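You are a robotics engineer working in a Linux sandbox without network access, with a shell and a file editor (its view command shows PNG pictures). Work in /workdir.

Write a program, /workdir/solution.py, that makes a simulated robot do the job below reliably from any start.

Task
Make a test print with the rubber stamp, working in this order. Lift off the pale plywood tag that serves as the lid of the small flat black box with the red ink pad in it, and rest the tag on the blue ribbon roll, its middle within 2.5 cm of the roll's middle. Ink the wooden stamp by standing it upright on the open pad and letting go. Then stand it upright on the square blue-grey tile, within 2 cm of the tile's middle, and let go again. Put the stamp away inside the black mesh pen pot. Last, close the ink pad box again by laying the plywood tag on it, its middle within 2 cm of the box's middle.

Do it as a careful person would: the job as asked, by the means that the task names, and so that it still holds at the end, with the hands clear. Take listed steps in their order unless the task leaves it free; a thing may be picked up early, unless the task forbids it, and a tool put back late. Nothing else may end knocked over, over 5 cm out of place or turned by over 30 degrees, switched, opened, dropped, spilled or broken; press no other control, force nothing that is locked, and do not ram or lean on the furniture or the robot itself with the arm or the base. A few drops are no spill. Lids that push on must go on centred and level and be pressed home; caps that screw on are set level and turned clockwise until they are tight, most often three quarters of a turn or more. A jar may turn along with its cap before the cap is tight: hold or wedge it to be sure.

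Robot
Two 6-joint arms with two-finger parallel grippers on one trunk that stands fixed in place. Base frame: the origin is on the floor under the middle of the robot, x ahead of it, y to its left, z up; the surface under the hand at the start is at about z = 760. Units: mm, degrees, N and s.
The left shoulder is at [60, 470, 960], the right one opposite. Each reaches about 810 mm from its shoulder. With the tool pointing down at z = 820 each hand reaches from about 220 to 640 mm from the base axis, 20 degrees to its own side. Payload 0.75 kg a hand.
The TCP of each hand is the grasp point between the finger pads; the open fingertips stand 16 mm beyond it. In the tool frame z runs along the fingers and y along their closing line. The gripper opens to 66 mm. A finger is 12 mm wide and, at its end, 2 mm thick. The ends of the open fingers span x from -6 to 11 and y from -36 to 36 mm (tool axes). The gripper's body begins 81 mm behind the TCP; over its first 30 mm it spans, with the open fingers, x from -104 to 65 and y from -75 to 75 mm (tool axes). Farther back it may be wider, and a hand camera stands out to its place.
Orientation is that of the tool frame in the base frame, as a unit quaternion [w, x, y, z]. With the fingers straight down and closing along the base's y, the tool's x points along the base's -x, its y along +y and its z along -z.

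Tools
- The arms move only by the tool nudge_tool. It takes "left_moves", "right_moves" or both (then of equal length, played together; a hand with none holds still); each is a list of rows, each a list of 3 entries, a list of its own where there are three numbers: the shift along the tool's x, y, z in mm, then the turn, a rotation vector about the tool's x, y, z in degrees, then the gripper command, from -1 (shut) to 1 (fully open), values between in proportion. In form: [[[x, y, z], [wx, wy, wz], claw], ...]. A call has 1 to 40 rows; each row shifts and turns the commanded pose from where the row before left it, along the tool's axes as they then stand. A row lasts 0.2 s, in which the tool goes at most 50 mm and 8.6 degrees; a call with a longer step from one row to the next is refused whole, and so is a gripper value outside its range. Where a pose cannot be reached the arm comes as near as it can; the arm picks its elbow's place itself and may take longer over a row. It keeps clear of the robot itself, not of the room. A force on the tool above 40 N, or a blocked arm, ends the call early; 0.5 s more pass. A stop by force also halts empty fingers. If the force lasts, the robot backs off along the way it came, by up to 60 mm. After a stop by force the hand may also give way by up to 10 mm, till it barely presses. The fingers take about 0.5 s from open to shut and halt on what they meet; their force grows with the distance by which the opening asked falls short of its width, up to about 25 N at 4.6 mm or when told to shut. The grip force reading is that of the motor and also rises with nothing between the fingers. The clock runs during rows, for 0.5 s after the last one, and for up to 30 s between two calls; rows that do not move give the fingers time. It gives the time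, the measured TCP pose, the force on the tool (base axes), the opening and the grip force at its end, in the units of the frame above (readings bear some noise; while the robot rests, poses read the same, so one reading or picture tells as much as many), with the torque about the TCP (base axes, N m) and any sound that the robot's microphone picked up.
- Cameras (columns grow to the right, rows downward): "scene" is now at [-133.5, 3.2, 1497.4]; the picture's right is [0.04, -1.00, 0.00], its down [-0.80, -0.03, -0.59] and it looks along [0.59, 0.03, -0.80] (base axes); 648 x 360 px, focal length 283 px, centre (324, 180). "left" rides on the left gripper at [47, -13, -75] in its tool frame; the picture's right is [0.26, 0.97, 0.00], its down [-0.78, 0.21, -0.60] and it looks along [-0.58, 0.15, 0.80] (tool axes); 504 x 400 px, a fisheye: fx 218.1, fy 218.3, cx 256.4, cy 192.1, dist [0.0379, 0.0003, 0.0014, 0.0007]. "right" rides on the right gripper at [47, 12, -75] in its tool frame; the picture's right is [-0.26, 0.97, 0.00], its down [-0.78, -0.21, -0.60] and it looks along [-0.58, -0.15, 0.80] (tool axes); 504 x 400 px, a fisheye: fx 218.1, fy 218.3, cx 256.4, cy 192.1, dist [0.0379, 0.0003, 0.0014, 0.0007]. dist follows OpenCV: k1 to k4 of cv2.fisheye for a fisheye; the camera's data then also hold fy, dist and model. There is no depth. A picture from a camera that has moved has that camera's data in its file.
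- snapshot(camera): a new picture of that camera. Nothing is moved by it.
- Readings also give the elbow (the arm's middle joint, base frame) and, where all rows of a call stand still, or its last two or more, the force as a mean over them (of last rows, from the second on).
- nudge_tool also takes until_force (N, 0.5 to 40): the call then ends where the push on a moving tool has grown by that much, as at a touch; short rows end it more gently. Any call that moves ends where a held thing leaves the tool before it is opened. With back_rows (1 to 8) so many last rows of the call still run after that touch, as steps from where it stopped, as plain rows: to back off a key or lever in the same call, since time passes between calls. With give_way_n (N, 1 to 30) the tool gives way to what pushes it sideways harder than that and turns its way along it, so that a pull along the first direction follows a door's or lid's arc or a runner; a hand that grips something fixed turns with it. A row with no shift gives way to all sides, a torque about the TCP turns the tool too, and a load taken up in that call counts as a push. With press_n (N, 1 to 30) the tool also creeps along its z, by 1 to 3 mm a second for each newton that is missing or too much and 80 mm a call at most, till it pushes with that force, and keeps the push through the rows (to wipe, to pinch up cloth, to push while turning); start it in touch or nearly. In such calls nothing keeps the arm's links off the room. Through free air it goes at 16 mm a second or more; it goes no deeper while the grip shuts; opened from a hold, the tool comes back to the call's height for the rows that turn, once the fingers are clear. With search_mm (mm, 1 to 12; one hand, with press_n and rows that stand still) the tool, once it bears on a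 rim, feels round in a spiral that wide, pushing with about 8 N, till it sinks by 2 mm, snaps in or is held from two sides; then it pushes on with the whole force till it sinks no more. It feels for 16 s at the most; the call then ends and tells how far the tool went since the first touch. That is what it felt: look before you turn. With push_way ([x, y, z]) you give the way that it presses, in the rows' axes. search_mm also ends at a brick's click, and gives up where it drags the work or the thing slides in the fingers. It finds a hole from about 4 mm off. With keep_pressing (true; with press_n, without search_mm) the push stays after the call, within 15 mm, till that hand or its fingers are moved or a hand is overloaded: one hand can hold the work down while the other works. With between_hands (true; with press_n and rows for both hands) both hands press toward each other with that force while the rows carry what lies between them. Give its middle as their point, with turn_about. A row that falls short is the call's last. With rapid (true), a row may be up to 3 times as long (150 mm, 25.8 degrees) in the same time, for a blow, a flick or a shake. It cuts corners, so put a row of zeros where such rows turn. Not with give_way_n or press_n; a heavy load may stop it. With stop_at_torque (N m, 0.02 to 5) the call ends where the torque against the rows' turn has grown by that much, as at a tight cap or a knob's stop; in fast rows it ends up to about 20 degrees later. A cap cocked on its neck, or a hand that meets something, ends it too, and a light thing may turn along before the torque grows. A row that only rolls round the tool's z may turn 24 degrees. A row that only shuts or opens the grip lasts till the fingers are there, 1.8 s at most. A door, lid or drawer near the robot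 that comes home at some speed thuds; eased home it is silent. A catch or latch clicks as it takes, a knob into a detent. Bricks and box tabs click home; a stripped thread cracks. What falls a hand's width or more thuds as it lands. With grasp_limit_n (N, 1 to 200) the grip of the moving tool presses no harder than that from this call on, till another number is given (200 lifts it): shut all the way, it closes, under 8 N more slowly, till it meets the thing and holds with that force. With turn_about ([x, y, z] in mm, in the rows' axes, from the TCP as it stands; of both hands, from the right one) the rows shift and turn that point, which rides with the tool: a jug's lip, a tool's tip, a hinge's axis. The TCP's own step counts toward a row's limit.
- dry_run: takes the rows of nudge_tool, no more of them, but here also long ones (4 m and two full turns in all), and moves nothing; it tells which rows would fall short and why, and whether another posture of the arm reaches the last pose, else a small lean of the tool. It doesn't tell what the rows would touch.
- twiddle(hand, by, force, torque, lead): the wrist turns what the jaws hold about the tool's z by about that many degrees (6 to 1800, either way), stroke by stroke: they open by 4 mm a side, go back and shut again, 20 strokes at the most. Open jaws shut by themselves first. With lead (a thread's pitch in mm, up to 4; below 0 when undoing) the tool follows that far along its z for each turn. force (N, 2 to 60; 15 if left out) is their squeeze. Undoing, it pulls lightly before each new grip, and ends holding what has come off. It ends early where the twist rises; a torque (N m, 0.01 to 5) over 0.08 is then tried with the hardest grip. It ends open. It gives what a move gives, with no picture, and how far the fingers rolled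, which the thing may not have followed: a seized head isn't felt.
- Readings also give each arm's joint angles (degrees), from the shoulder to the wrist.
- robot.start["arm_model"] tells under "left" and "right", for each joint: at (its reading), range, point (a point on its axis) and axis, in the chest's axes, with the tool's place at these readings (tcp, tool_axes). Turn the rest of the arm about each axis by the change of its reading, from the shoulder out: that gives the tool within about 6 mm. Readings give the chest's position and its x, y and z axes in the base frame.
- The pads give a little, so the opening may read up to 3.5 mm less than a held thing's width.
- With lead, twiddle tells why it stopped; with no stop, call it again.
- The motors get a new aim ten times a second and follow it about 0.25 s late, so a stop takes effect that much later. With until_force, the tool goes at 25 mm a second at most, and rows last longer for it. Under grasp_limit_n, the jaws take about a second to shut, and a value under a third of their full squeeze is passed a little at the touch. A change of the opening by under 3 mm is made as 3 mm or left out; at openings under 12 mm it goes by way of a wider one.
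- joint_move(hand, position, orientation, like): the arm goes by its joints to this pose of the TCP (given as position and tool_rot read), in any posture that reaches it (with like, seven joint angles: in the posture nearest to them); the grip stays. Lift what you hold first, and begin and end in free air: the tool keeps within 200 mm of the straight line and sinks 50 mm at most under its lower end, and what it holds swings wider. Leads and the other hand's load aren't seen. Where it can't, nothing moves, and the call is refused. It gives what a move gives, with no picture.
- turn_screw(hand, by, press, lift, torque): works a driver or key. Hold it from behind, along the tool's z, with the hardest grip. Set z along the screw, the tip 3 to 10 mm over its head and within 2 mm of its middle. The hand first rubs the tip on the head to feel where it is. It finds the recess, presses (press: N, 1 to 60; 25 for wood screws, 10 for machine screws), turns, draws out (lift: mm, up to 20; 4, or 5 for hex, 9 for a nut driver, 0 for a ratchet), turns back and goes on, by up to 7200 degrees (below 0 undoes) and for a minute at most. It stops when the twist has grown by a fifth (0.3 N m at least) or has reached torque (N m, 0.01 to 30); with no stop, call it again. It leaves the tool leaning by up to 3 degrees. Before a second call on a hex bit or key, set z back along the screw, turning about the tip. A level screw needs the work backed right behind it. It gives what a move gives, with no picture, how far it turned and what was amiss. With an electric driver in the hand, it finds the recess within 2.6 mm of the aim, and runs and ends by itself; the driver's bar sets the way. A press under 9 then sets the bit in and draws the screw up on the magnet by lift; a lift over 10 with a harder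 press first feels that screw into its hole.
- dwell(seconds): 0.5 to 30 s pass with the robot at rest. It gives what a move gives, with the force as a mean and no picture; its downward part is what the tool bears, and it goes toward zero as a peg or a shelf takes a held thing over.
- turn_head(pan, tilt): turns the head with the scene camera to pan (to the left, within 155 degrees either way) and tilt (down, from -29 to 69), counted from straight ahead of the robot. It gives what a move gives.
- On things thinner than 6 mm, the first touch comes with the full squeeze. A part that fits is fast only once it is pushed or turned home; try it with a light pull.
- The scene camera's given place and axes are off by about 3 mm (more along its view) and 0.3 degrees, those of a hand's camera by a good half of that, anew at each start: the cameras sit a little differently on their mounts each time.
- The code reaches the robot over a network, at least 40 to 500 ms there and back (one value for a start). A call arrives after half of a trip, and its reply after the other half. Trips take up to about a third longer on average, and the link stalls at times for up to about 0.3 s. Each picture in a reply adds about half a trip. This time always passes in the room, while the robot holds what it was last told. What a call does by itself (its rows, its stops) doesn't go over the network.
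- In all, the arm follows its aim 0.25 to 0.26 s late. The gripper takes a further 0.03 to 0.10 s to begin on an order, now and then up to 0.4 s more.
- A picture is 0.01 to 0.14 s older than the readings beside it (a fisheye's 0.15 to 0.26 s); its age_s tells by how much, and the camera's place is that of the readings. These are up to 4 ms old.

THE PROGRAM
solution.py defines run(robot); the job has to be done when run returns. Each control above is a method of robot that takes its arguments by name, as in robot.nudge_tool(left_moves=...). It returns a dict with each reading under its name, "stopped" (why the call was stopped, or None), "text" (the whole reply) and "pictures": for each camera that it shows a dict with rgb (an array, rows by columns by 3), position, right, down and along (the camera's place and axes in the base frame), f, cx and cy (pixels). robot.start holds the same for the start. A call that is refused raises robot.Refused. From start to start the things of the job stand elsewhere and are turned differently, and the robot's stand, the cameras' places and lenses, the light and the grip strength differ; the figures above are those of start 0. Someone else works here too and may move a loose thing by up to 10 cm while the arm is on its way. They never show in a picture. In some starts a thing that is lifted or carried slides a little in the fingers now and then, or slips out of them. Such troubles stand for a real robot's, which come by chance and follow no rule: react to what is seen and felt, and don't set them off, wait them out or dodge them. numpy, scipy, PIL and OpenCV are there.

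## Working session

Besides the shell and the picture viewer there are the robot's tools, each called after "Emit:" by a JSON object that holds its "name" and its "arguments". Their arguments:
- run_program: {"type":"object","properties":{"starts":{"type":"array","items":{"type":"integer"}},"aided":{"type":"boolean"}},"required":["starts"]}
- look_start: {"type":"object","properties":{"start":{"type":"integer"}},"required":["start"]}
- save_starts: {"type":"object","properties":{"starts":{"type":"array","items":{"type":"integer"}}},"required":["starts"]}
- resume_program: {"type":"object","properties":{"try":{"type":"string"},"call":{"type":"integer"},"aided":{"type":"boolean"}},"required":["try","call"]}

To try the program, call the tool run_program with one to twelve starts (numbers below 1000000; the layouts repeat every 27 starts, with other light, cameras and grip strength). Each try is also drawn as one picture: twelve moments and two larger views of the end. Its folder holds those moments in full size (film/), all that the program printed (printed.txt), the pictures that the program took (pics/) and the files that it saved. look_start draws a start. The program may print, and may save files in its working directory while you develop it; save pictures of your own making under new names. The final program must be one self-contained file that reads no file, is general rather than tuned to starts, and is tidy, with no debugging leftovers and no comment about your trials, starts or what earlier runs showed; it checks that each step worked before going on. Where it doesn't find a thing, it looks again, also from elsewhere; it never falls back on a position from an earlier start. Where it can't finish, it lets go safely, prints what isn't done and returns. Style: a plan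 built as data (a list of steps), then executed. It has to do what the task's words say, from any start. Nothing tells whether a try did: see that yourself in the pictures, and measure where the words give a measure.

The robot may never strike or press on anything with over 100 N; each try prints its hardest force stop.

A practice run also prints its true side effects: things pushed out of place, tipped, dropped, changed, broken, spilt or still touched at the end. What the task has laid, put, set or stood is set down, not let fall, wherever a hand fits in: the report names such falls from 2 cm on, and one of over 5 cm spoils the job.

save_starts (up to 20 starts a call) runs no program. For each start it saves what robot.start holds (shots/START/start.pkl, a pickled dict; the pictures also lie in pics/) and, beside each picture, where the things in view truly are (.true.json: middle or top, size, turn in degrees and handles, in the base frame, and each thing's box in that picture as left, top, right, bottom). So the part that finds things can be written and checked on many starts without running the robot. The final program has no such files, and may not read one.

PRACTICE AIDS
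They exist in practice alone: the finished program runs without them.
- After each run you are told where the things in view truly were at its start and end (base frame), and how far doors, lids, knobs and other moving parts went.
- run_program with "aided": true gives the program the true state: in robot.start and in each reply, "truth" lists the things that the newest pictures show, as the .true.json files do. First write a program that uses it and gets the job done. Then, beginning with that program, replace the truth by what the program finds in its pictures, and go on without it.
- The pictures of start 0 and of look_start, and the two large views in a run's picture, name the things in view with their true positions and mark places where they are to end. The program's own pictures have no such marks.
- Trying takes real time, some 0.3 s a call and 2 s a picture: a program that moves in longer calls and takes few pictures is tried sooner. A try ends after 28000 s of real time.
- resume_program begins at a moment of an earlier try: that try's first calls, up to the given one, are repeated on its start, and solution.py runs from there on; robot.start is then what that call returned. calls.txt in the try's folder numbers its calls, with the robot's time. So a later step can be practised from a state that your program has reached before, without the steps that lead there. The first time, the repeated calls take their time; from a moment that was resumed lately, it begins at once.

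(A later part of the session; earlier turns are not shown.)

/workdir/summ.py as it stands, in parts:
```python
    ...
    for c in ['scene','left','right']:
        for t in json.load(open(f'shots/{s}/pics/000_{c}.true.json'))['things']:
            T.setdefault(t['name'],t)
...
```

View /workdir/v/a.png

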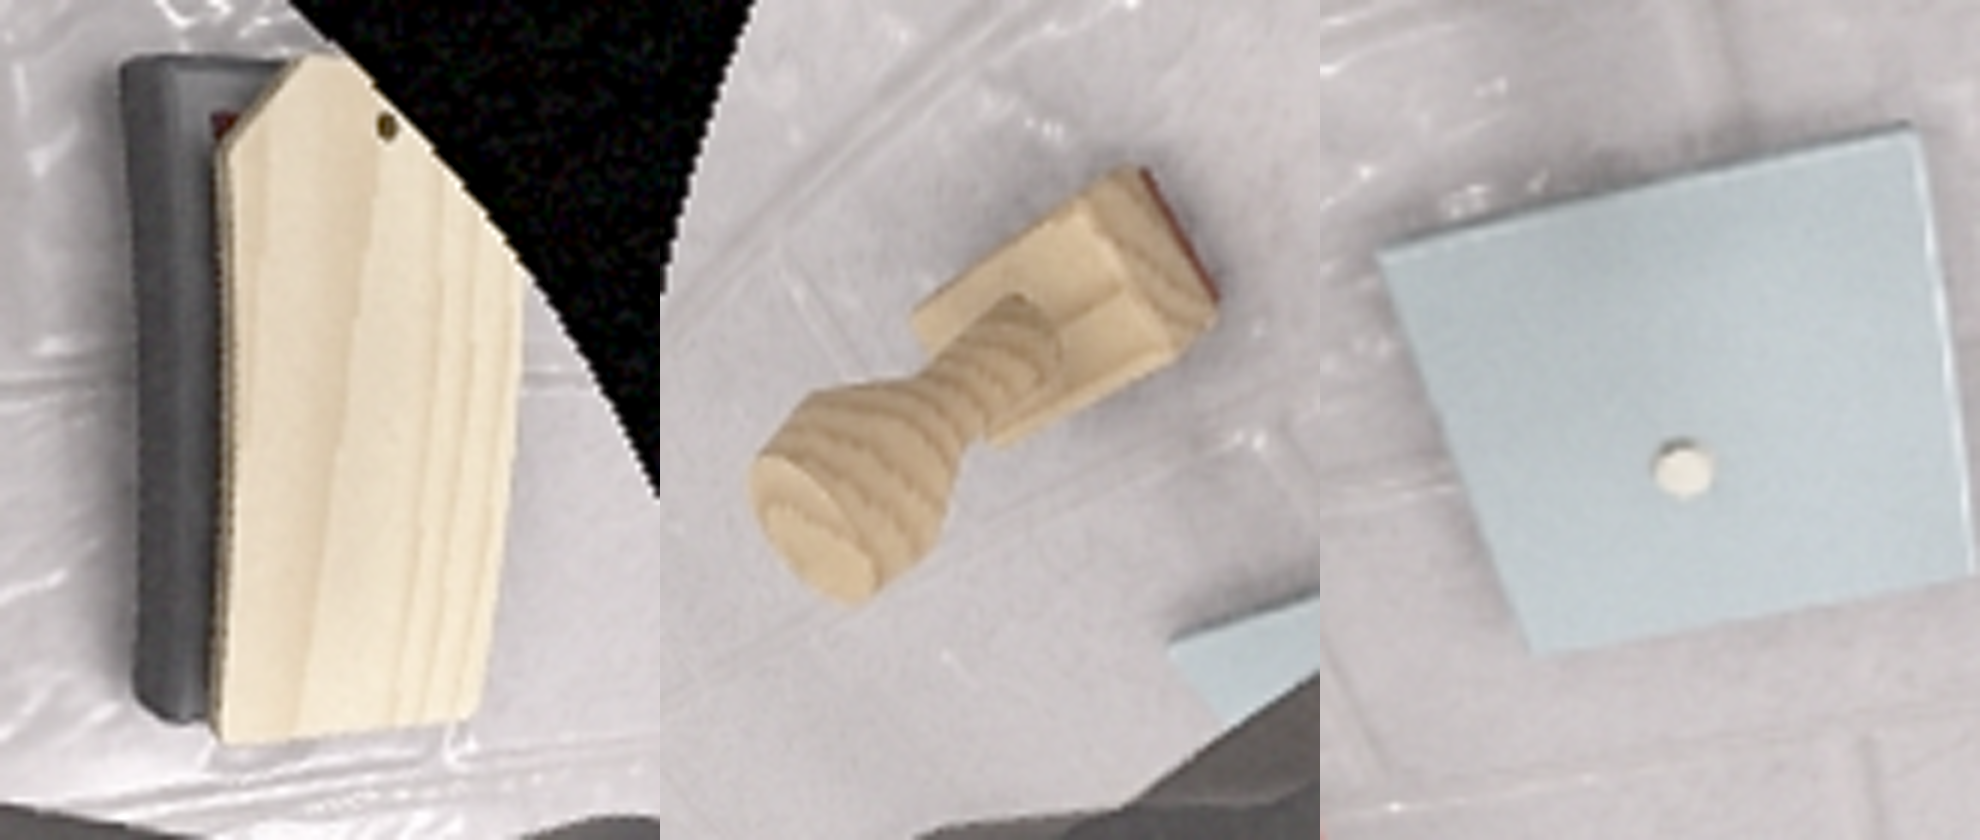

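```bash
cd /workdir; mkdir -p dev; cat > dev/kin.py <<'E'
import numpy as np, pickle
from scipy.spatial.transform import Rotation as Rot
def rot(axis,deg): return Rot.from_rotvec(np.radians(deg)*np.asarray(axis,float)).as_matrix()
def fk_all(m,q):
    R=np.eye(3);t=np.zeros(3);pts=[];axs=[]
    for a,p,at,qq in zip(m['axis'],m['point'],m['at'],q):
        a=np.array(a);p=np.array(p)
        pts.append(R@p+t+[0,0,960]);axs.append(R@a)
        if np.linalg.norm(a)<.5: continue
        Rj=rot(a/np.linalg.norm(a),qq-at)
        t=t+R@(p-Rj@p);R=R@Rj
    return R@np.array(m['tcp'])+t+[0,0,960], R@np.array(m['tool_axes']).T, np.array(pts), np.array(axs)
if __name__=='__main__':
    np.set_printoptions(suppress=True,precision=2)
    for s in (0,1,5):
        st=pickle.load(open(f'shots/{s}/start.pkl','rb'))
        for h in ('left','right'):
            m=st['arm_model'][h]
            p,R,pts,axs=fk_all(m,[0]*7)
            print(s,h,p,R.ravel());print(pts.ravel());print(axs.ravel())
            c=st['pictures'][h];q=st[h+'_tool_rot'];Rt=Rot.from_quat([q[1],q[2],q[3],q[0]]).as_matrix()
            print('cam',Rt.T@(c['position']-st[h+'_position']),(Rt.T@np.array([c['right'],c['down'],c['along']]).T).T.ravel().round(3).tolist(),c['f'],c['fy'],c['cx'],c['cy'],c['dist'].tolist(),c['rgb'].shape)
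E
python3 dev/kin.py
cat > dev/base.py <<'E'
import numpy as np, pickle, os, time
from scipy.spatial.transform import Rotation as Rot
np.set_printoptions(suppress=True,precision=2,linewidth=200)
def quat_R(q): return Rot.from_quat([q[1],q[2],q[3],q[0]]).as_matrix()
def rot(axis,deg): return Rot.from_rotvec(np.radians(deg)*np.asarray(axis,float)).as_matrix()
DOWN=np.diag([-1.,1,-1])
def pose(yaw=0,tilt=0): return rot([0,0,1],yaw)@rot([0,1,0],-tilt)@DOWN
LOG=[]
class H:
    def __init__(s,robot,h):
        s.robot=robot;s.h=h;st=robot.start;s.r=st
        s.p=np.array(st[h+'_position']);s.R=quat_R(st[h+'_tool_rot']);s.g=1
    def move(s,p,R=None,g=None,step=30,hold=0,quiet=False,**kw):
        p=np.array(p,float);R=s.R if R is None else R; s.g=s.g if g is None else g
        rv=Rot.from_matrix(s.R.T@R).as_rotvec()
        n=int(max(1,np.ceil(np.linalg.norm(p-s.p)/step),np.ceil(np.degrees(np.linalg.norm(rv))/7)))
        rows=[];Rc=s.R;d=(p-s.p)/n
        for i in range(n):
            rows.append([(Rc.T@d).tolist(),np.degrees(rv/n).tolist(),s.g]);Rc=Rc@Rot.from_rotvec(rv/n).as_matrix()
        rows+=[[[0,0,0],[0,0,0],s.g]]*hold
        r=s.robot.nudge_tool(**{s.h+'_moves':rows},**kw)
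        s.p,s.R=p,R;s.r=r
        h=s.h;pm=np.array(r[h+'_position']);Rm=quat_R(r[h+'_tool_rot'])
        if not quiet: print(h[0],'t',r['clock'],'at',pm,'dp',(pm-p).round(1),'dR',np.degrees(Rot.from_matrix(Rm@R.T).as_rotvec()).round(2),'F',r[h+'_contact_force'],'gap',r[h+'_finger_gap'],r[h+'_grip_force'],r['stopped'])
        LOG.append(('move',h,p,R,r))
        return r
    def snap(s,cam=None):
        r=s.robot.snapshot(camera=cam or s.h);LOG.append(('snap',cam or s.h,s.r,r));return r
def truth(robot):
    T={}
    tr=robot.start['truth']
    for t in (tr if isinstance(tr,list) else tr['things']): T.setdefault(t['name'],t)
    return T
def save(): pickle.dump(LOG,open('log.pkl','wb'))
E
cat dev/base.py - > solution.py <<'E'
def run(robot):
    print(str(robot.start['truth'])[:300])
    T=truth(robot)
    L,R=H(robot,'left'),H(robot,'right')
    c=lambda n:np.array(T[n]['centre'])*[1,1,0]
    L.move([260,400,1020],pose(0));R.move([260,-400,1020],pose(0))
    robot.turn_head(pan=0,tilt=55);L.snap('scene')
    box,stamp,tile,roll,pot=[c(n) for n in ('ink pad','rubber stamp','drip tile','ribbon roll','pen pot')]
    for p,z,yaw,tilt in [(stamp,950,0,0),(stamp,880,0,0),(stamp,860,45,0),(stamp,860,90,0),(stamp,860,-30,0),(stamp,860,30,25),(tile,880,30,15),(tile,830,0,15),(tile,900,0,15),(box,900,0,10),(box,850,0,10),(box,820,0,10),(box,850,0,20),(roll,900,0,0),(roll,840,0,0),(roll,900,40,0)]:
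        R.move(p+[0,0,z],pose(yaw,tilt),hold=1,quiet=True);R.snap()
    R.move([260,-400,1020],pose(0))
    for p,z,yaw,tilt in [(pot,980,0,0),(pot,900,0,0),(pot,920,-45,0),(pot,920,-45,20),(roll,930,0,0),(roll,850,0,0),(roll,830,-30,0),(roll,930,0,0),(box,930,0,20),(box,850,0,20),(box,930,0,20)]:
        L.move(p+[0,0,z],pose(yaw,tilt),hold=1,quiet=True);L.snap()
    save()
E
```

```text
0 left [ 119.46  470.06 1759.75] [ 1.  0. -0. -0.  1. -0.  0.  0.  1.]
[  60.    470.    912.     60.    470.    960.     60.    470.    960.
  119.5   470.04 1260.01  119.54  469.97 1460.07  119.54  470.03 1560.03
  119.52  470.05 1664.74]
[ 0.  0. -1. -0.  1.  0.  0.  0.  0. -0.  1.  0. -0. -0. -1. -0.  1. -0.
 -0.  0. -1.]
cam [ 46.83 -11.29 -75.36] [0.259, 0.966, -0.0, -0.775, 0.208, -0.596, -0.576, 0.155, 0.803] 218.1 218.3 256.4 192.1 [0.0379, 0.0003, 0.0014, 0.0007] (400, 504, 3)
0 right [ 119.48 -470.02 1759.74] [ 1. -0. -0.  0.  1.  0.  0. -0.  1.]
[  60.   -470.    911.9    60.   -470.    960.     60.   -470.    960.
  119.54 -470.03 1260.03  119.62 -470.04 1460.05  119.56 -470.02 1560.02
  119.51 -470.   1664.73]
[ 0.  0.  1.  0.  1.  0.  0.  0.  0.  0.  1. -0.  0. -0.  1.  0.  1. -0.
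 -0.  0.  1.]
cam [ 47.13  13.29 -74.99] [-0.254, 0.967, 0.001, -0.776, -0.203, -0.597, -0.577, -0.152, 0.802] 218.1 218.3 256.4 192.1 [0.0379, 0.0003, 0.0014, 0.0007] (400, 504, 3)
1 left [ 119.46  470.04 1759.84] [ 1.  0. -0. -0.  1.  0.  0. -0.  1.]
[  60.    470.    911.9    60.    470.    960.     60.    470.    960.
  119.53  470.07 1259.99  119.52  469.98 1460.02  119.47  470.01 1560.03
  119.51  470.07 1664.84]
[ 0.  0. -1. -0.  1.  0.  0.  0.  0. -0.  1.  0.  0. -0. -1. -0.  1. -0.
  0. -0. -1.]
cam [ 47.15 -13.44 -75.56] [0.255, 0.967, 0.001, -0.776, 0.205, -0.597, -0.577, 0.151, 0.802] 218.1 218.3 256.4 192.1 [0.0379, 0.0003, 0.0014, 0.0007] (400, 504, 3)
1 right [ 119.32 -470.02 1759.85] [ 1. -0. -0.  0.  1. -0.  0.  0.  1.]
[  60.   -470.    912.     60.   -470.    960.     60.   -470.    960.
  119.49 -469.98 1260.01  119.48 -469.95 1460.08  119.46 -470.   1560.04
  119.43 -469.97 1664.84]
[ 0.  0.  1. -0.  1.  0.  0.  0.  0. -0.  1. -0. -0. -0.  1. -0.  1.  0.
 -0. -0.  1.]
cam [ 46.48  11.71 -75.22] [-0.256, 0.967, 0.003, -0.777, -0.204, -0.596, -0.576, -0.155, 0.803] 218.1 218.3 256.4 192.1 [0.0379, 0.0003, 0.0014, 0.0007] (400, 504, 3)
5 left [ 119.43  470.06 1759.69] [ 1.  0. -0. -0.  1.  0.  0. -0.  1.]
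[  60.    470.    911.9    60.    470.    960.     60.    470.    960.
  119.55  470.03 1259.98  119.6   469.98 1460.03  119.6   470.   1559.97
  119.57  469.98 1664.68]
[ 0.  0. -1. -0.  1.  0.  0.  0.  0. -0.  1. -0. -0.  0. -1.  0.  1. -0.
 -0. -0. -1.]
cam [ 47.53 -11.29 -75.26] [0.256, 0.967, -0.002, -0.777, 0.204, -0.596, -0.576, 0.154, 0.803] 218.1 218.3 256.4 192.1 [0.0379, 0.0003, 0.0014, 0.0007] (400, 504, 3)
5 right [ 119.63 -469.99 1759.73] [ 1. -0. -0.  0.  1. -0.  0.  0.  1.]
[  60.   -470.    911.9    60.   -470.    960.     60.   -470.    960.
  119.6  -469.97 1260.04  119.68 -469.98 1459.95  119.69 -470.03 1560.02
  119.72 -470.01 1664.73]
[ 0.  0.  1. -0.  1.  0.  0.  0.  0. -0.  1.  0. -0.  0.  1.  0.  1.  0.
  0. -0.  1.]
cam [ 47.4   13.   -75.13] [-0.256, 0.967, -0.002, -0.776, -0.207, -0.596, -0.576, -0.151, 0.803] 218.1 218.3 256.4 192.1 [0.0379, 0.0003, 0.0014, 0.0007] (400, 504, 3)
```

Emit:
{"name": "run_program", "arguments": {"starts": [8,17], "aided": true}}

```text
start 8: the program ran to its end; ended at 83 s after 59 calls; force stops 0; side effects: none; picture: runs/004_start8/film.png
truly, at the start (base frame, mm): plywood gift tag middle [430.0, -50.0, 776.0], turned 0.0 degrees; ribbon roll middle [292.0, 28.0, 772.0], turned -163.0 degrees; rubber stamp middle [370.0, -178.0, 792.0], turned -90.0 degrees; ink pad middle [430.0, -50.0, 767.0], turned 0.0 degrees; drip tile middle [464.0, -181.0, 763.0], turned -134.0 degrees; pen pot middle [380.0, 171.0, 809.0], turned -109.0 degrees; ribbon end middle [276.0, 5.0, 773.0], its own corners [[264.0, 20.0, 760.0], [291.0, -5.0, 760.0], [292.0, -5.0, 785.0], [264.0, 20.0, 785.0]], 17% lying open; sponge middle [545.0, -380.0, 776.0]; ribbon offcut middle [576.0, -299.0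, 761.0], its own corners [[560.0, -289.0, 762.0], [565.0, -308.0, 762.0], [590.0, -303.0, 761.0], [588.0, -295.0, 761.0]], 100% lying open
truly, at the end (base frame, mm): plywood gift tag middle [430.0, -50.0, 776.0], turned 0.0 degrees; ribbon roll middle [292.0, 28.0, 772.0], turned -163.0 degrees; rubber stamp middle [370.0, -178.0, 792.0], turned -90.0 degrees; ink pad middle [430.0, -50.0, 767.0], turned 0.0 degrees; drip tile middle [464.0, -181.0, 763.0], turned -134.0 degrees; pen pot middle [380.0, 171.0, 809.0], turned -109.0 degrees; ribbon end middle [276.0, 5.0, 773.0], its own corners [[264.0, 20.0, 760.0], [291.0, -5.0, 760.0], [292.0, -5.0, 785.0], [264.0, 20.0, 785.0]], 17% lying open; ribbon petal middle [675.0, 61.0, 762.0], its own corners [[674.0, 73.0, 761.0], [667.0, 55.0, 762.0], [679.0, 53.0, 761.0], [684.0, 66.0, 761.0]], 100% lying open; ribbon flower middle [618.0, 144.0, 775.0], turned -90.0 degrees; ribbon petal middle [701.0, 25.0, 763.0], its own corners [[704.0, 38.0, 761.0], [691.0, 23.0, 763.0], [698.0, 13.0, 763.0], [713.0, 28.0, 761.0]], 100% lying open; glued petal middle [687.0, 100.0, 774.0], its own corners [[680.0, 109.0, 776.0], [688.0, 88.0, 782.0], [695.0, 86.0, 773.0], [689.0, 112.0, 765.0]], 74% lying open; ribbon petal middle [697.0, 65.0, 762.0], its own corners [[684.0, 70.0, 760.0], [695.0, 55.0, 762.0], [708.0, 59.0, 766.0], [695.0, 78.0, 763.0]], 100% lying open; ribbon offcut middle [576.0, -299.0, 761.0], its own corners [[560.0, -289.0, 762.0], [565.0, -308.0, 762.0], [590.0, -303.0, 761.0], [588.0, -295.0, 761.0]], 100% lying open; ribbon petal middle [725.0, 59.0, 763.0], its own corners [[733.0, 47.0, 764.0], [730.0, 73.0, 762.0], [717.0, 60.0, 762.0], [717.0, 48.0, 762.0]], 100% lying open; sponge middle [545.0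, -380.0, 776.0]; ribbon end middle [771.0, -52.0, 772.0], its own corners [[765.0, -19.0, 760.0], [721.0, -53.0, 760.0], [720.0, -49.0, 785.0], [765.0, -19.0, 785.0]], 16% lying open
[{'name': 'plywood gift tag', 'centre': [430.0, -50.0, 776.0], 'size': [90.0, 50.0, 3.0], 'yaw': 0.0, 'tilt': 0, 'foot_top_z': [775.0, 778.0]}, {'name': 'ribbon roll', 'centre': [292.0, 28.0, 772.0], 'size': [57.0, 57.0, 25.0], 'yaw': -163.0, 'tilt': 0, 'foot_top_z': [760.0, 785.0]}, {'name': 'rubbe
l t 3.0 at [ 261.6  397.8 1017.6] dp [ 1.6 -2.2 -2.4] dR [-0.34  0.69 -0.11] F [11.7, -6.2, 5.8] gap 66.0 0.1 None
r t 5.4 at [ 259.5 -397.9 1019.6] dp [-0.5  2.1 -0.4] dR [ 0.23  0.34 -0.23] F [8.9, 4.9, 5.8] gap 66.0 0.1 None
r t 54.9 at [ 262.1 -398.1 1018. ] dp [ 2.1  1.9 -2. ] dR [ 0.46 -0.11  0.  ] F [9.9, 4.4, 1.9] gap 66.0 0.1 None

start 17: the program ran to its end; ended at 72 s after 59 calls; force stops 0; side effects: none; picture: runs/004_start17/film.png
truly, at the start (base frame, mm): plywood gift tag middle [430.0, -50.0, 776.0], turned 0.0 degrees; ribbon roll middle [300.0, -49.0, 772.0], turned 169.0 degrees; rubber stamp middle [333.0, -207.0, 792.0], turned -90.0 degrees; ink pad middle [430.0, -50.0, 767.0], turned 0.0 degrees; drip tile middle [585.0, -229.0, 763.0], turned 36.0 degrees; pen pot middle [374.0, 156.0, 809.0], turned -166.0 degrees; ribbon end middle [275.0, -62.0, 773.0], its own corners [[271.0, -44.0, 760.0], [284.0, -78.0, 760.0], [285.0, -78.0, 785.0], [271.0, -44.0, 785.0]], 16% lying open; ribbon flower middle [618.0, 144.0, 775.0], turned -90.0 degrees; flower heart middle [526.0, 379.0, 766.0], turned -7.0 degrees; flower heart middle [566.0, 348.0, 766.0], turned 0.0 degrees; ribbon petal middle [675.0, 61.0, 762.0], its own corners [[674.0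, 73.0, 761.0], [667.0, 55.0, 762.0], [679.0, 53.0, 761.0], [684.0, 66.0, 761.0]], 100% lying open; sponge middle [545.0, -380.0, 776.0]
truly, at the end (base frame, mm): plywood gift tag middle [430.0, -50.0, 776.0], turned 0.0 degrees; ribbon roll middle [300.0, -49.0, 772.0], turned 169.0 degrees; rubber stamp middle [333.0, -207.0, 792.0], turned -90.0 degrees; ink pad middle [430.0, -50.0, 767.0], turned 0.0 degrees; drip tile middle [585.0, -229.0, 763.0], turned 36.0 degrees; pen pot middle [374.0, 156.0, 809.0], turned -166.0 degrees; ribbon end middle [275.0, -62.0, 773.0], its own corners [[271.0, -44.0, 760.0], [284.0, -78.0, 760.0], [285.0, -78.0, 785.0], [271.0, -44.0, 785.0]], 16% lying open; sponge middle [545.0, -380.0, 776.0]; ribbon offcut middle [576.0, -299.0, 761.0], its own corners [[560.0, -289.0, 762.0], [565.0, -308.0, 762.0], [590.0, -303.0, 761.0], [588.0, -295.0, 761.0]], 100% lying open; ribbon petal middle [675.0, 61.0, 762.0], its own corners [[674.0, 73.0, 761.0], [667.0, 55.0, 762.0], [679.0, 53.0, 761.0], [684.0, 66.0, 761.0]], 100% lying open; ribbon flower middle [618.0, 144.0, 775.0], turned -90.0 degrees; ribbon petal middle [701.0, 25.0, 763.0], its own corners [[704.0, 38.0, 761.0], [691.0, 23.0, 763.0], [698.0, 13.0, 763.0], [713.0, 28.0, 761.0]], 100% lying open; glued petal middle [687.0, 100.0, 774.0], its own corners [[680.0, 109.0, 776.0], [688.0, 88.0, 782.0], [695.0, 86.0, 773.0], [689.0, 112.0, 765.0]], 74% lying open; ribbon petal middle [697.0, 65.0, 762.0], its own corners [[684.0, 70.0, 760.0], [695.0, 55.0, 762.0], [708.0, 59.0, 766.0], [695.0, 78.0, 763.0]], 100% lying open; ribbon petal middle [725.0, 59.0, 763.0], its own corners [[733.0, 47.0, 764.0], [730.0, 73.0, 762.0], [717.0, 60.0, 762.0], [717.0, 48.0, 762.0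]], 100% lying open; glued petal middle [717.0, 136.0, 767.0], its own corners [[691.0, 136.0, 765.0], [733.0, 127.0, 772.0], [727.0, 144.0, 770.0], [708.0, 147.0, 766.0]], 100% lying open
[{'name': 'plywood gift tag', 'centre': [430.0, -50.0, 776.0], 'size': [90.0, 50.0, 3.0], 'yaw': 0.0, 'tilt': 0, 'foot_top_z': [775.0, 778.0]}, {'name': 'ribbon roll', 'centre': [300.0, -49.0, 772.0], 'size': [57.0, 57.0, 25.0], 'yaw': 169.0, 'tilt': 0, 'foot_top_z': [760.0, 785.0]}, {'name': 'rubbe
l t 2.8 at [ 261.3  397.2 1020.9] dp [ 1.3 -2.8  0.9] dR [-0.57  0.   -0.11] F [10.3, -4.7, 3.8] gap 66.0 0.2 None
r t 5.2 at [ 260.  -399.1 1017.4] dp [ 0.   0.9 -2.6] dR [0.11 0.8  0.  ] F [10.8, 5.4, 4.7] gap 66.0 0.1 None
r t 48.3 at [ 263.4 -396.9 1017.6] dp [ 3.4  3.1 -2.4] dR [0.46 0.23 0.23] F [11.2, 4.9, 2.8] gap 66.0 0.1 None
```

```bash
cd /workdir; cat > dev/mont.py <<'E'
import cv2,numpy as np,sys,glob,os
def montage(ims,cols,out,f=1.0,labels=None):
    H=max(i.shape[0] for i in ims);W=max(i.shape[1] for i in ims)
    rows=(len(ims)+cols-1)//cols
    M=np.zeros((rows*H,cols*W,3),np.uint8)
    for k,i in enumerate(ims):
        i=i.copy()
        if labels: cv2.putText(i,str(labels[k]),(2,14),0,0.5,(0,255,255),1)
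        M[k//cols*H:k//cols*H+i.shape[0],k%cols*W:k%cols*W+i.shape[1]]=i
    if f!=1: M=cv2.resize(M,None,fx=f,fy=f,interpolation=cv2.INTER_AREA if f<1 else cv2.INTER_CUBIC)
    cv2.imwrite(out,M)
if __name__=='__main__':
    d=sys.argv[1];cols=int(sys.argv[2]);f=float(sys.argv[3])
    fs=sorted(glob.glob(d+'/pics/*.png'))
    if len(sys.argv)>4:
        want=[int(a) for a in sys.argv[4:]]
        fs=[x for x in fs if int(os.path.basename(x).split('_')[0]) in want]
    else: fs=fs[3:]
    montage([cv2.imread(x) for x in fs],cols,'v/a.png',f,[os.path.basename(x)[:-4] for x in fs])
E
ls runs/004_start8/pics | grep png | tr '\n' ' '; python3 dev/mont.py runs/004_start8 4 0.95 11 13 17 21 31 33 38 40 44 48 50 56
```

```text
000_left.png 000_right.png 000_scene.png 005_scene.png 007_right.png 010_right.png 012_right.png 015_right.png 018_right.png 020_right.png 023_right.png 025_right.png 027_right.png 030_right.png 032_right.png 035_right.png 037_right.png 039_right.png 042_right.png 044_right.png 048_left.png 051_left.png 053_left.png 056_left.png 058_left.png 061_left.png 063_left.png 066_left.png 068_left.png 070_left.png 073_left.png 
```

View /workdir/v/a.png

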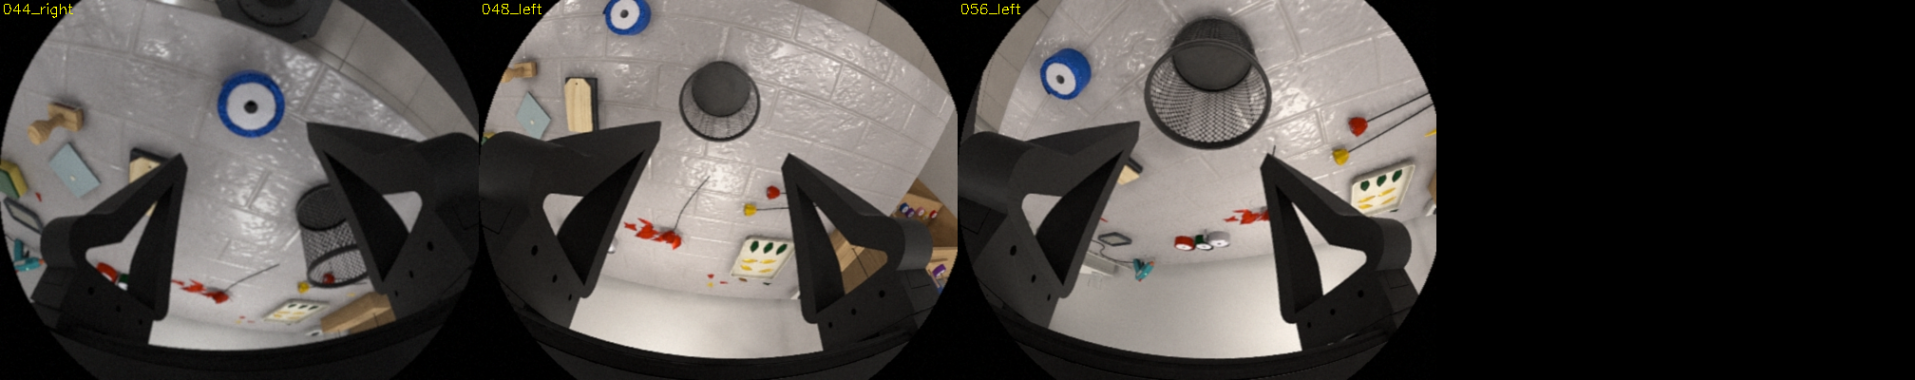

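```bash
cd /workdir; cat > dev/vis0.py <<'E'
import numpy as np, cv2, pickle, copy
from scipy.spatial.transform import Rotation as Rot
from scipy.ndimage import map_coordinates
np.set_printoptions(suppress=True,precision=2,linewidth=200)
def quat_R(q): return Rot.from_quat([q[1],q[2],q[3],q[0]]).as_matrix()
def rot(axis,deg): return Rot.from_rotvec(np.radians(deg)*np.asarray(axis,float)).as_matrix()
class View:
    def __init__(s,shot):
        s.rgb=np.asarray(shot['rgb']);s.p=np.array(shot['position'],float)
        R=np.array([shot['right'],shot['down'],shot['along']],float).T
        u,_,vt=np.linalg.svd(R);s.R=u@vt
        s.f=np.array([shot['f'],shot.get('fy',shot['f'])]);s.c=np.array([shot['cx'],shot['cy']])
        s.k=np.array(shot['dist']) if shot.get('model')=='fisheye' else None
        s.img=s.rgb.astype(np.float32)
    def moved(s,x):
        v=copy.copy(s);v.p=s.p+x[:3];v.R=Rot.from_rotvec(np.radians(x[3:6])).as_matrix()@s.R;return v
    def project(s,P):
        q=(np.asarray(P,float)-s.p)@s.R
        if s.k is None: return q[...,:2]/q[...,2:]*s.f+s.c
        r=np.hypot(q[...,0],q[...,1])+1e-9;t=np.arctan2(r,q[...,2]);t2=t*t
        d=t*(1+t2*(s.k[0]+t2*(s.k[1]+t2*(s.k[2]+t2*s.k[3]))))
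        return q[...,:2]*(d/r)[...,None]*s.f+s.c
    def sample(s,uv,img=None):
        img=s.img if img is None else img
        uv=uv.astype(np.float32)
        return cv2.remap(img,uv[...,0],uv[...,1],cv2.INTER_LINEAR,borderMode=cv2.BORDER_CONSTANT)
def outline(parts,eye,gap=2.):
    allp=np.vstack(parts);d=allp.mean(0)-eye;d/=np.linalg.norm(d)
    a=np.cross(d,[0.3,0.9,0.1]);a/=np.linalg.norm(a);B=np.array([a,np.cross(d,a),d]).T
    def g(P): q=(P-eye)@B;return q[:,:2]/q[:,2:]
    hulls=[P[cv2.convexHull(g(P).astype(np.float32),returnPoints=False).ravel()] for P in parts]
    X=[];Tn=[]
    for i,Hh in enumerate(hulls):
        E=np.roll(Hh,-1,0)-Hh;L=np.linalg.norm(E,axis=1);S=np.r_[0,np.cumsum(L)]
        t=np.arange(gap/2,S[-1],gap);k=np.searchsorted(S,t)-1
        x=Hh[k]+E[k]*((t-S[k])/L[k])[:,None];tn=E[k]/L[k,None]
        keep=np.ones(len(x),bool);gx=g(x)
        for j,O in enumerate(hulls):
            if j==i: continue
            go=g(O);e=np.roll(go,-1,0)-go;e/=np.linalg.norm(e,axis=1)[:,None]+1e-12
            w=gx[:,None]-go[None]
            keep&=(e[None,:,0]*w[...,1]-e[None,:,1]*w[...,0]).min(1)<-0.002
        X.append(x[keep]);Tn.append(tn[keep])
    return np.vstack(X),np.vstack(Tn)
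def prism(poly,z0,z1): 
    poly=np.array(poly,float);return np.vstack([np.c_[poly,np.full(len(poly),z)] for z in {z0,z1}])
def rect(a,b): return [(-a/2,-b/2),(a/2,-b/2),(a/2,b/2),(-a/2,b/2)]
def lathe(prof,n=32):
    t=np.arange(n)*2*np.pi/n
    return np.vstack([np.c_[r*np.cos(t),r*np.sin(t),np.full(n,z)] for r,z in prof])
def chroma(v):
    im=v.img+6;L=np.log(im);lum=im.mean(2)
    a=L[...,0]-L[...,2];b=L[...,1]-(L[...,0]+L[...,2])/2
    m=(lum>np.percentile(lum,50))
    a0,b0=np.median(a[m]),np.median(b[m]);return a-a0,b-b0,lum/np.median(lum[m])
def edges(v,X,Tn,score,rng):
    uv=v.project(X);t=v.project(X+Tn*.2)-uv;t/=np.linalg.norm(t,axis=1)[:,None]+1e-12
    n=np.c_[t[:,1],-t[:,0]]
    s=np.arange(-rng-3,rng+3.01,.5)
    prof=v.sample(uv[:,None]+s[None,:,None]*n[:,None],score)
    gr=prof[:,:-4]+prof[:,1:-3]-prof[:,3:-1]-prof[:,4:]
    ss=s[2:-2];k=np.argmax((gr*np.exp(-(ss/(rng*1.5))**2))[:,1:-1],1)+1;i=np.arange(len(k))
    y0,y1,y2=gr[i,k-1],gr[i,k],gr[i,k+1]
    off=ss[k]+.5*np.clip(.5*(y0-y2)/np.minimum(y0-2*y1+y2,-1e-6),-1,1)
    lo=v.sample((uv+(off+4)[:,None]*n)[None],v.img)[0].mean(1)
    return uv+off[:,None]*n,n,y1/2,lo
E
cat > dev/cal.py <<'E'
import sys;sys.path.insert(0,'dev')
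from vis0 import *
from mont import montage
from scipy.optimize import least_squares
SH={'plywood gift tag':lambda:[prism([(-45,-10),(-30,-25),(45,-25),(45,25),(-30,25),(-45,10)],778,778)],
 'drip tile':lambda:[prism(rect(75,75),760,766)],
 'ribbon roll':lambda:[lathe([(28.5,760),(28.5,785)])],
 'rubber stamp':lambda:[prism(rect(50,26),762,777),lathe([(8,777),(6.5,795)]),lathe([(6.5,795),(13,810),(13,818),(9,825)])]}
def scores(v):
    a,b,l=chroma(v)
    wood=np.clip(a/.35,0,1.2)*np.clip(l*3,0,1)
    tile=np.clip((-a+2*b)/.25,0,1.2)*np.clip(l*3-.8,0,1)
    return {'plywood gift tag':(wood*l).astype(np.float32),'rubber stamp':wood.astype(np.float32),'drip tile':tile.astype(np.float32),'ribbon roll':(np.clip(-a/.9,0,1.2)).astype(np.float32)}
def world(T,n): return [P@rot([0,0,1],T[n]['yaw']).T+np.array(T[n]['centre'])*[1,1,0] for P in SH[n]()]
def fitcam(v,T,x0=np.zeros(6)):
    sc=scores(v);x=x0.copy()
    for rng in (20,14,10,7,5,3,2,2):
        w=v.moved(x);D=[]
        for n in SH:
            X,Tn=outline(world(T,n),w.p,2)
            e,nn,st,lo=edges(w,X,Tn,sc[n],rng)
            uv=w.project(X)
            ok=(st>.35)&(np.linalg.norm((uv-w.c)/w.f,axis=1)<1.08)&((lo>70)|(n=='plywood gift tag'))
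            D.append((X[ok],e[ok],nn[ok]))
        X,e,nn=[np.vstack(d) for d in zip(*D)]
        f=lambda x:np.r_[((v.moved(x).project(X)-e)*nn).sum(1),x[:3]/10,x[3:]/4]
        x=least_squares(f,x,loss='cauchy',f_scale=rng/4).x
    return x,f(x)[:-6],D
def draw(v,T,f=1):
    im=cv2.resize(v.rgb[...,::-1].copy(),None,fx=f,fy=f,interpolation=cv2.INTER_CUBIC)
    for n in SH:
        X,_=outline(world(T,n),v.p,2)
        for u in v.project(X): cv2.circle(im,tuple(np.round((u+.5)*f-.5).astype(int).tolist()),0,(0,0,255),-1)
    return im
if __name__=='__main__':
  for d in sys.argv[1:]:
    LOG=pickle.load(open(f'runs/{d}/log.pkl','rb'));s=d.split('start')[1]
    T={}
    for c in ('scene','left','right'):
        for t in pickle.load(open(f'shots/{s}/start.pkl','rb')) and __import__('json').load(open(f'shots/{s}/pics/000_{c}.true.json'))['things']: T.setdefault(t['name'],t)
    ims=[];out=[];last={'left':np.zeros(6),'right':np.zeros(6)}
    for e in LOG:
        if e[0]!='snap' or e[1]=='scene': continue
        h=e[1];r=e[2];v=View(e[3]['pictures'][h])
        c=[fitcam(v,T,x0) for x0 in (last[h],np.zeros(6),np.array([0,0,0,0,-3.,0]),np.array([0,0,0,0,3.,0]))]
        x,res,D=max(c,key=lambda c:(np.abs(c[1])<.7).sum());last[h]=x
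        w=v.moved(x);p=np.array(r[h+'_position']);dR=w.R@v.R.T
        dp=w.p+dR@(p-v.p)-p
        print(h[0],p.round(0),'q',np.array(r[h+'_joint angles'])[[0,1,3,4,5,6]].round(0),'dTCP',dp.round(1),'rot',x[3:].round(1),[len(a[0]) for a in D],np.median(np.abs(res)).round(2))
        ims.append(draw(w,T));out.append((h,r,e[3]['pictures'][h],x,dp,T))
    pickle.dump(out,open(f'v/cal_{d}.pkl','wb'))
    montage(ims[:12],4,'v/a.png')
E
python3 dev/cal.py 004_start17 004_start8
```

```text
r [ 332. -210.  952.] q [ 44.   7. 103.   0.  71.  43.] dTCP [0.1 3.  4. ] rot [ 1.4  3.  -2. ] [6, 111, 114, 89] 0.32
r [ 335. -205.  886.] q [ 44.  12. 109.   0.  58.  43.] dTCP [-0.2  3.   3.6] rot [ 0.7  3.1 -2.9] [2, 98, 93, 91] 0.43
r [ 334. -205.  865.] q [ 44.  14. 110.   0.  54.  -1.] dTCP [-0.8 -1.5  2.6] rot [ 2.8  3.1 -2.7] [3, 25, 29, 90] 0.23
r [ 333. -206.  862.] q [ 44.  15. 111.   0.  54. -46.] dTCP [-0.2 -1.5  3.4] rot [ 1.3  3.4 -3. ] [8, 68, 114, 89] 0.38
r [ 333. -206.  862.] q [ 44.  15. 111.   0.  54.  74.] dTCP [0. 2. 3.] rot [ 0.8  2.7 -3.4] [3, 55, 0, 86] 0.27
r [ 332. -206.  854.] q [ 48.   6. 129. -20.  23.  35.] dTCP [ 2.  -3.   0.6] rot [ 0.7  2.9 -4.1] [0, 42, 114, 103] 0.35
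r [ 584. -225.  883.] q [24. 40. 65.  2. 60. -6.] dTCP [-2.6 -4.7  2.4] rot [ 4.3  0.9 -1. ] [0, 107, 0, 0] 0.11
r [ 586. -226.  834.] q [27. 44. 67. -8. 55. 31.] dTCP [-1.2 -2.7  1.7] rot [ 2.9  0.7 -1.7] [0, 120, 0, 0] 0.15
r [ 579. -229.  872.] q [27. 42. 63. -7. 64. 30.] dTCP [-1.6 -2.7 -0. ] rot [ 3.2  1.4 -1.3] [0, 121, 0, 0] 0.13
r [431. -49. 901.] q [51. 41. 58. -8. 74. 53.] dTCP [-0.4 -2.9  0.8] rot [ 2.4  2.6 -1.1] [30, 33, 0, 58] 0.15
r [430. -48. 857.] q [52. 43. 63. -8. 67. 54.] dTCP [-0.1 -1.7 -0.8] rot [ 1.9  2.5 -1.4] [31, 38, 0, 25] 0.14
r [431. -47. 825.] q [52. 46. 64. -9. 63. 55.] dTCP [-0.1 -1.7 -0.5] rot [ 1.2  1.7 -2.2] [30, 54, 0, 0] 0.12
r [428. -52. 831.] q [ 54.  42.  71. -18.  58.  63.] dTCP [ 4.2 -2.6 -4.1] rot [ 0.1  3.7 -1.7] [36, 24, 0, 0] 0.21
r [302. -48. 887.] q [60. 32. 78. -0. 72. 60.] dTCP [-1.3 -1.4  3. ] rot [ 2.   2.8 -1.9] [40, 105, 114, 62] 0.35
r [303. -45. 845.] q [60. 34. 82. -0. 64. 60.] dTCP [-0.7 -1.3  2.6] rot [ 1.9  2.8 -2.2] [34, 89, 103, 45] 0.26
r [299. -50. 881.] q [60. 32. 78. -0. 72. 20.] dTCP [-1.1 -2.   3.8] rot [ 1.9  3.6 -1.6] [26, 4, 110, 113] 0.33
l [376. 158. 983.] q [44. 17. 81.  0. 81. 44.] dTCP [ 5.3 -1.   2.6] rot [ 3.2 -2.2 -3.1] [38, 0, 49, 0] 0.2
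l [378. 156. 909.] q [44. 21. 90.  0. 68. 44.] dTCP [ 42.6  14.6 145.7] rot [ 17.6   4.5 -11. ] [44, 8, 0, 0] 0.22
l [372. 157. 913.] q [45. 21. 89.  0. 71.  0.] dTCP [ 7.5  3.4 -4.2] rot [ 1.2 -1.6 -3.4] [26, 130, 18, 104] 0.33
l [375. 155. 915.] q [ 45.  11. 107.   0.  43.  -0.] dTCP [ 7.6  3.2 -2.5] rot [ 1.3 -1.6 -3.8] [28, 109, 103, 0] 0.24
l [300. -50. 934.] q [65. 53. 30. -0. 97. 65.] dTCP [3.8 2.  0. ] rot [ 1.5 -2.1 -1.8] [79, 53, 114, 118] 0.33
l [301. -52. 855.] q [65. 53. 44. -0. 82. 65.] dTCP [ 3.3  1.9 -0.8] rot [ 1.7 -2.2 -2.7] [73, 49, 96, 59] 0.36
l [301. -52. 838.] q [65. 54. 46. -0. 79. 36.] dTCP [ 4.9  0.9 -1.1] rot [ 1.4 -2.1 -2.9] [75, 108, 95, 4] 0.26
l [300. -48. 923.] q [65. 53. 31. -0. 97. 65.] dTCP [ 3.9  2.  -0.2] rot [ 1.4 -2.  -1.9] [76, 48, 114, 118] 0.3
l [348. -49. 934.] q [ 63.  60.  16.  -7. 100.  62.] dTCP [4.  2.8 0.4] rot [ 1.8 -1.8 -1.7] [70, 5, 65, 111] 0.3
l [334. -45. 838.] q [64. 55. 44. -7. 79. 66.] dTCP [4.  1.7 0.5] rot [ 1.2 -2.2 -2.7] [72, 17, 78, 38] 0.17
l [350. -48. 933.] q [ 63.  60.  17.  -7. 100.  62.] dTCP [4.  2.6 0.3] rot [ 1.8 -1.8 -1.8] [70, 1, 63, 106] 0.26
r [ 367. -180.  953.] q [43. 15. 91.  0. 74. 43.] dTCP [-0.7  7.1  5.5] rot [-1.7 -1.  -3.5] [8, 98, 31, 84] 0.42
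r [ 372. -175.  885.] q [43. 20. 97.  0. 62. 43.] dTCP [-1.5  3.8  7.7] rot [-0.9 -0.4 -2.7] [2, 89, 0, 92] 0.38
r [ 372. -176.  866.] q [43. 22. 98. -0. 59. -1.] dTCP [-2.7  2.1  6.1] rot [-0.8 -1.1 -3. ] [1, 78, 47, 90] 0.4
r [ 371. -177.  863.] q [ 43.  22.  99.  -0.  59. -47.] dTCP [1.  0.6 4.4] rot [-0.7 -0.4 -3.3] [6, 65, 56, 82] 0.4
r [ 371. -177.  861.] q [43. 22. 99.  0. 59. 73.] dTCP [-1.7  3.9  6.9] rot [-0.6 -0.7 -2.8] [13, 59, 0, 91] 0.36
r [ 370. -177.  853.] q [ 47.  14. 119. -16.  26.  30.] dTCP [-7.3  3.3  5.1] rot [ 0.9 -0.4 -3.2] [3, 44, 42, 88] 0.43
r [ 462. -180.  882.] q [36. 24. 93. -2. 48.  8.] dTCP [-6.   0.9  4.7] rot [ 0.8 -2.  -2.5] [5, 84, 0, 0] 0.26
r [ 463. -182.  832.] q [ 39.  30.  93. -13.  46.  47.] dTCP [-4.3  5.   6.2] rot [-0.2 -1.1 -2.5] [1, 93, 0, 0] 0.3
r [ 463. -183.  884.] q [ 39.  26.  88. -11.  56.  44.] dTCP [-2.3  4.5  5.8] rot [ 0.1 -0.9 -2.6] [6, 95, 0, 0] 0.25
r [432. -52. 900.] q [51. 41. 59. -8. 74. 53.] dTCP [2.1 1.7 3. ] rot [ 1.3  0.3 -3.6] [15, 73, 0, 110] 0.46
r [433. -49. 855.] q [51. 44. 62. -8. 67. 54.] dTCP [-3.   7.5 -6. ] rot [-2.6 -1.  -2.5] [5, 70, 0, 94] 0.35
r [433. -49. 825.] q [51. 46. 64. -9. 63. 55.] dTCP [-2.5  6.8 -5.9] rot [-3.1 -0.2 -2.6] [0, 44, 0, 79] 0.35
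r [430. -53. 832.] q [ 54.  43.  71. -19.  58.  63.] dTCP [-2.9  4.5  3. ] rot [ 0.7 -1.2 -2.6] [15, 41, 0, 59] 0.38
r [296.  27. 901.] q [65. 44. 52. -1. 83. 65.] dTCP [-0.1  3.8  7.3] rot [ 0.3 -0.2 -3.1] [47, 30, 114, 0] 0.23
r [296.  28. 844.] q [65. 47. 58. -1. 74. 65.] dTCP [-1.7  3.9  5.6] rot [ 0.1 -0.6 -2.9] [50, 9, 93, 21] 0.21
r [294.  24. 877.] q [65. 46. 53. -0. 83. 25.] dTCP [-0.9  2.4  6.3] rot [ 0.1 -0.6 -3. ] [14, 88, 106, 108] 0.39
l [376. 172. 983.] q [43. 15. 84.  0. 80. 43.] dTCP [7.8 4.7 5.1] rot [ 0.1  2.9 -3.5] [11, 112, 77, 30] 0.31
l [380. 169. 908.] q [43. 20. 92.  0. 67. 43.] dTCP [-0.7 -0.5 12.1] rot [ 2.2  0.6 -2.9] [15, 15, 50, 0] 0.19
l [377. 173. 913.] q [43. 20. 91.  0. 70. -2.] dTCP [-0.7  5.6  5. ] rot [ 0.1  1.4 -2.6] [14, 38, 74, 45] 0.18
l [378. 170. 913.] q [ 43.  10. 108.   1.  43.  -3.] dTCP [ 1.3 -1.3 18.3] rot [ 4.6 -0.2 -3.4] [10, 0, 114, 0] 0.11
l [291.  29. 935.] q [62. 30. 70. -0. 79. 62.] dTCP [3.3 3.2 7.4] rot [ 1.   2.6 -3.2] [8, 0, 114, 58] 0.15
l [292.  26. 860.] q [62. 35. 78. -0. 67. 62.] dTCP [4.1 8.  5.9] rot [-1.6  4.   0.4] [15, 13, 113, 0] 0.16
l [292.  26. 838.] q [62. 37. 78.  0. 64. 33.] dTCP [0.8 5.5 4.7] rot [ 0.2  1.9 -2.4] [60, 69, 97, 0] 0.26
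l [290.  30. 911.] q [62. 33. 71.  0. 79. 62.] dTCP [1.7 4.8 6.6] rot [ 0.3  2.2 -3.5] [14, 18, 114, 24] 0.13
l [406. -38. 932.] q [ 60.  60.  17. -14.  94.  58.] dTCP [1.7 8.9 1. ] rot [ 0.6  1.9 -3.2] [13, 120, 0, 54] 0.43
l [402. -33. 832.] q [ 60.  59.  39. -15.  76.  63.] dTCP [11.1  5.3  3.7] rot [ 2.4  6.6 -4.9] [10, 36, 0, 18] 0.26
l [407. -37. 933.] q [ 60.  60.  17. -15.  94.  58.] dTCP [2.3 9.  0.5] rot [ 0.5  1.8 -3.3] [10, 116, 0, 53] 0.37
```

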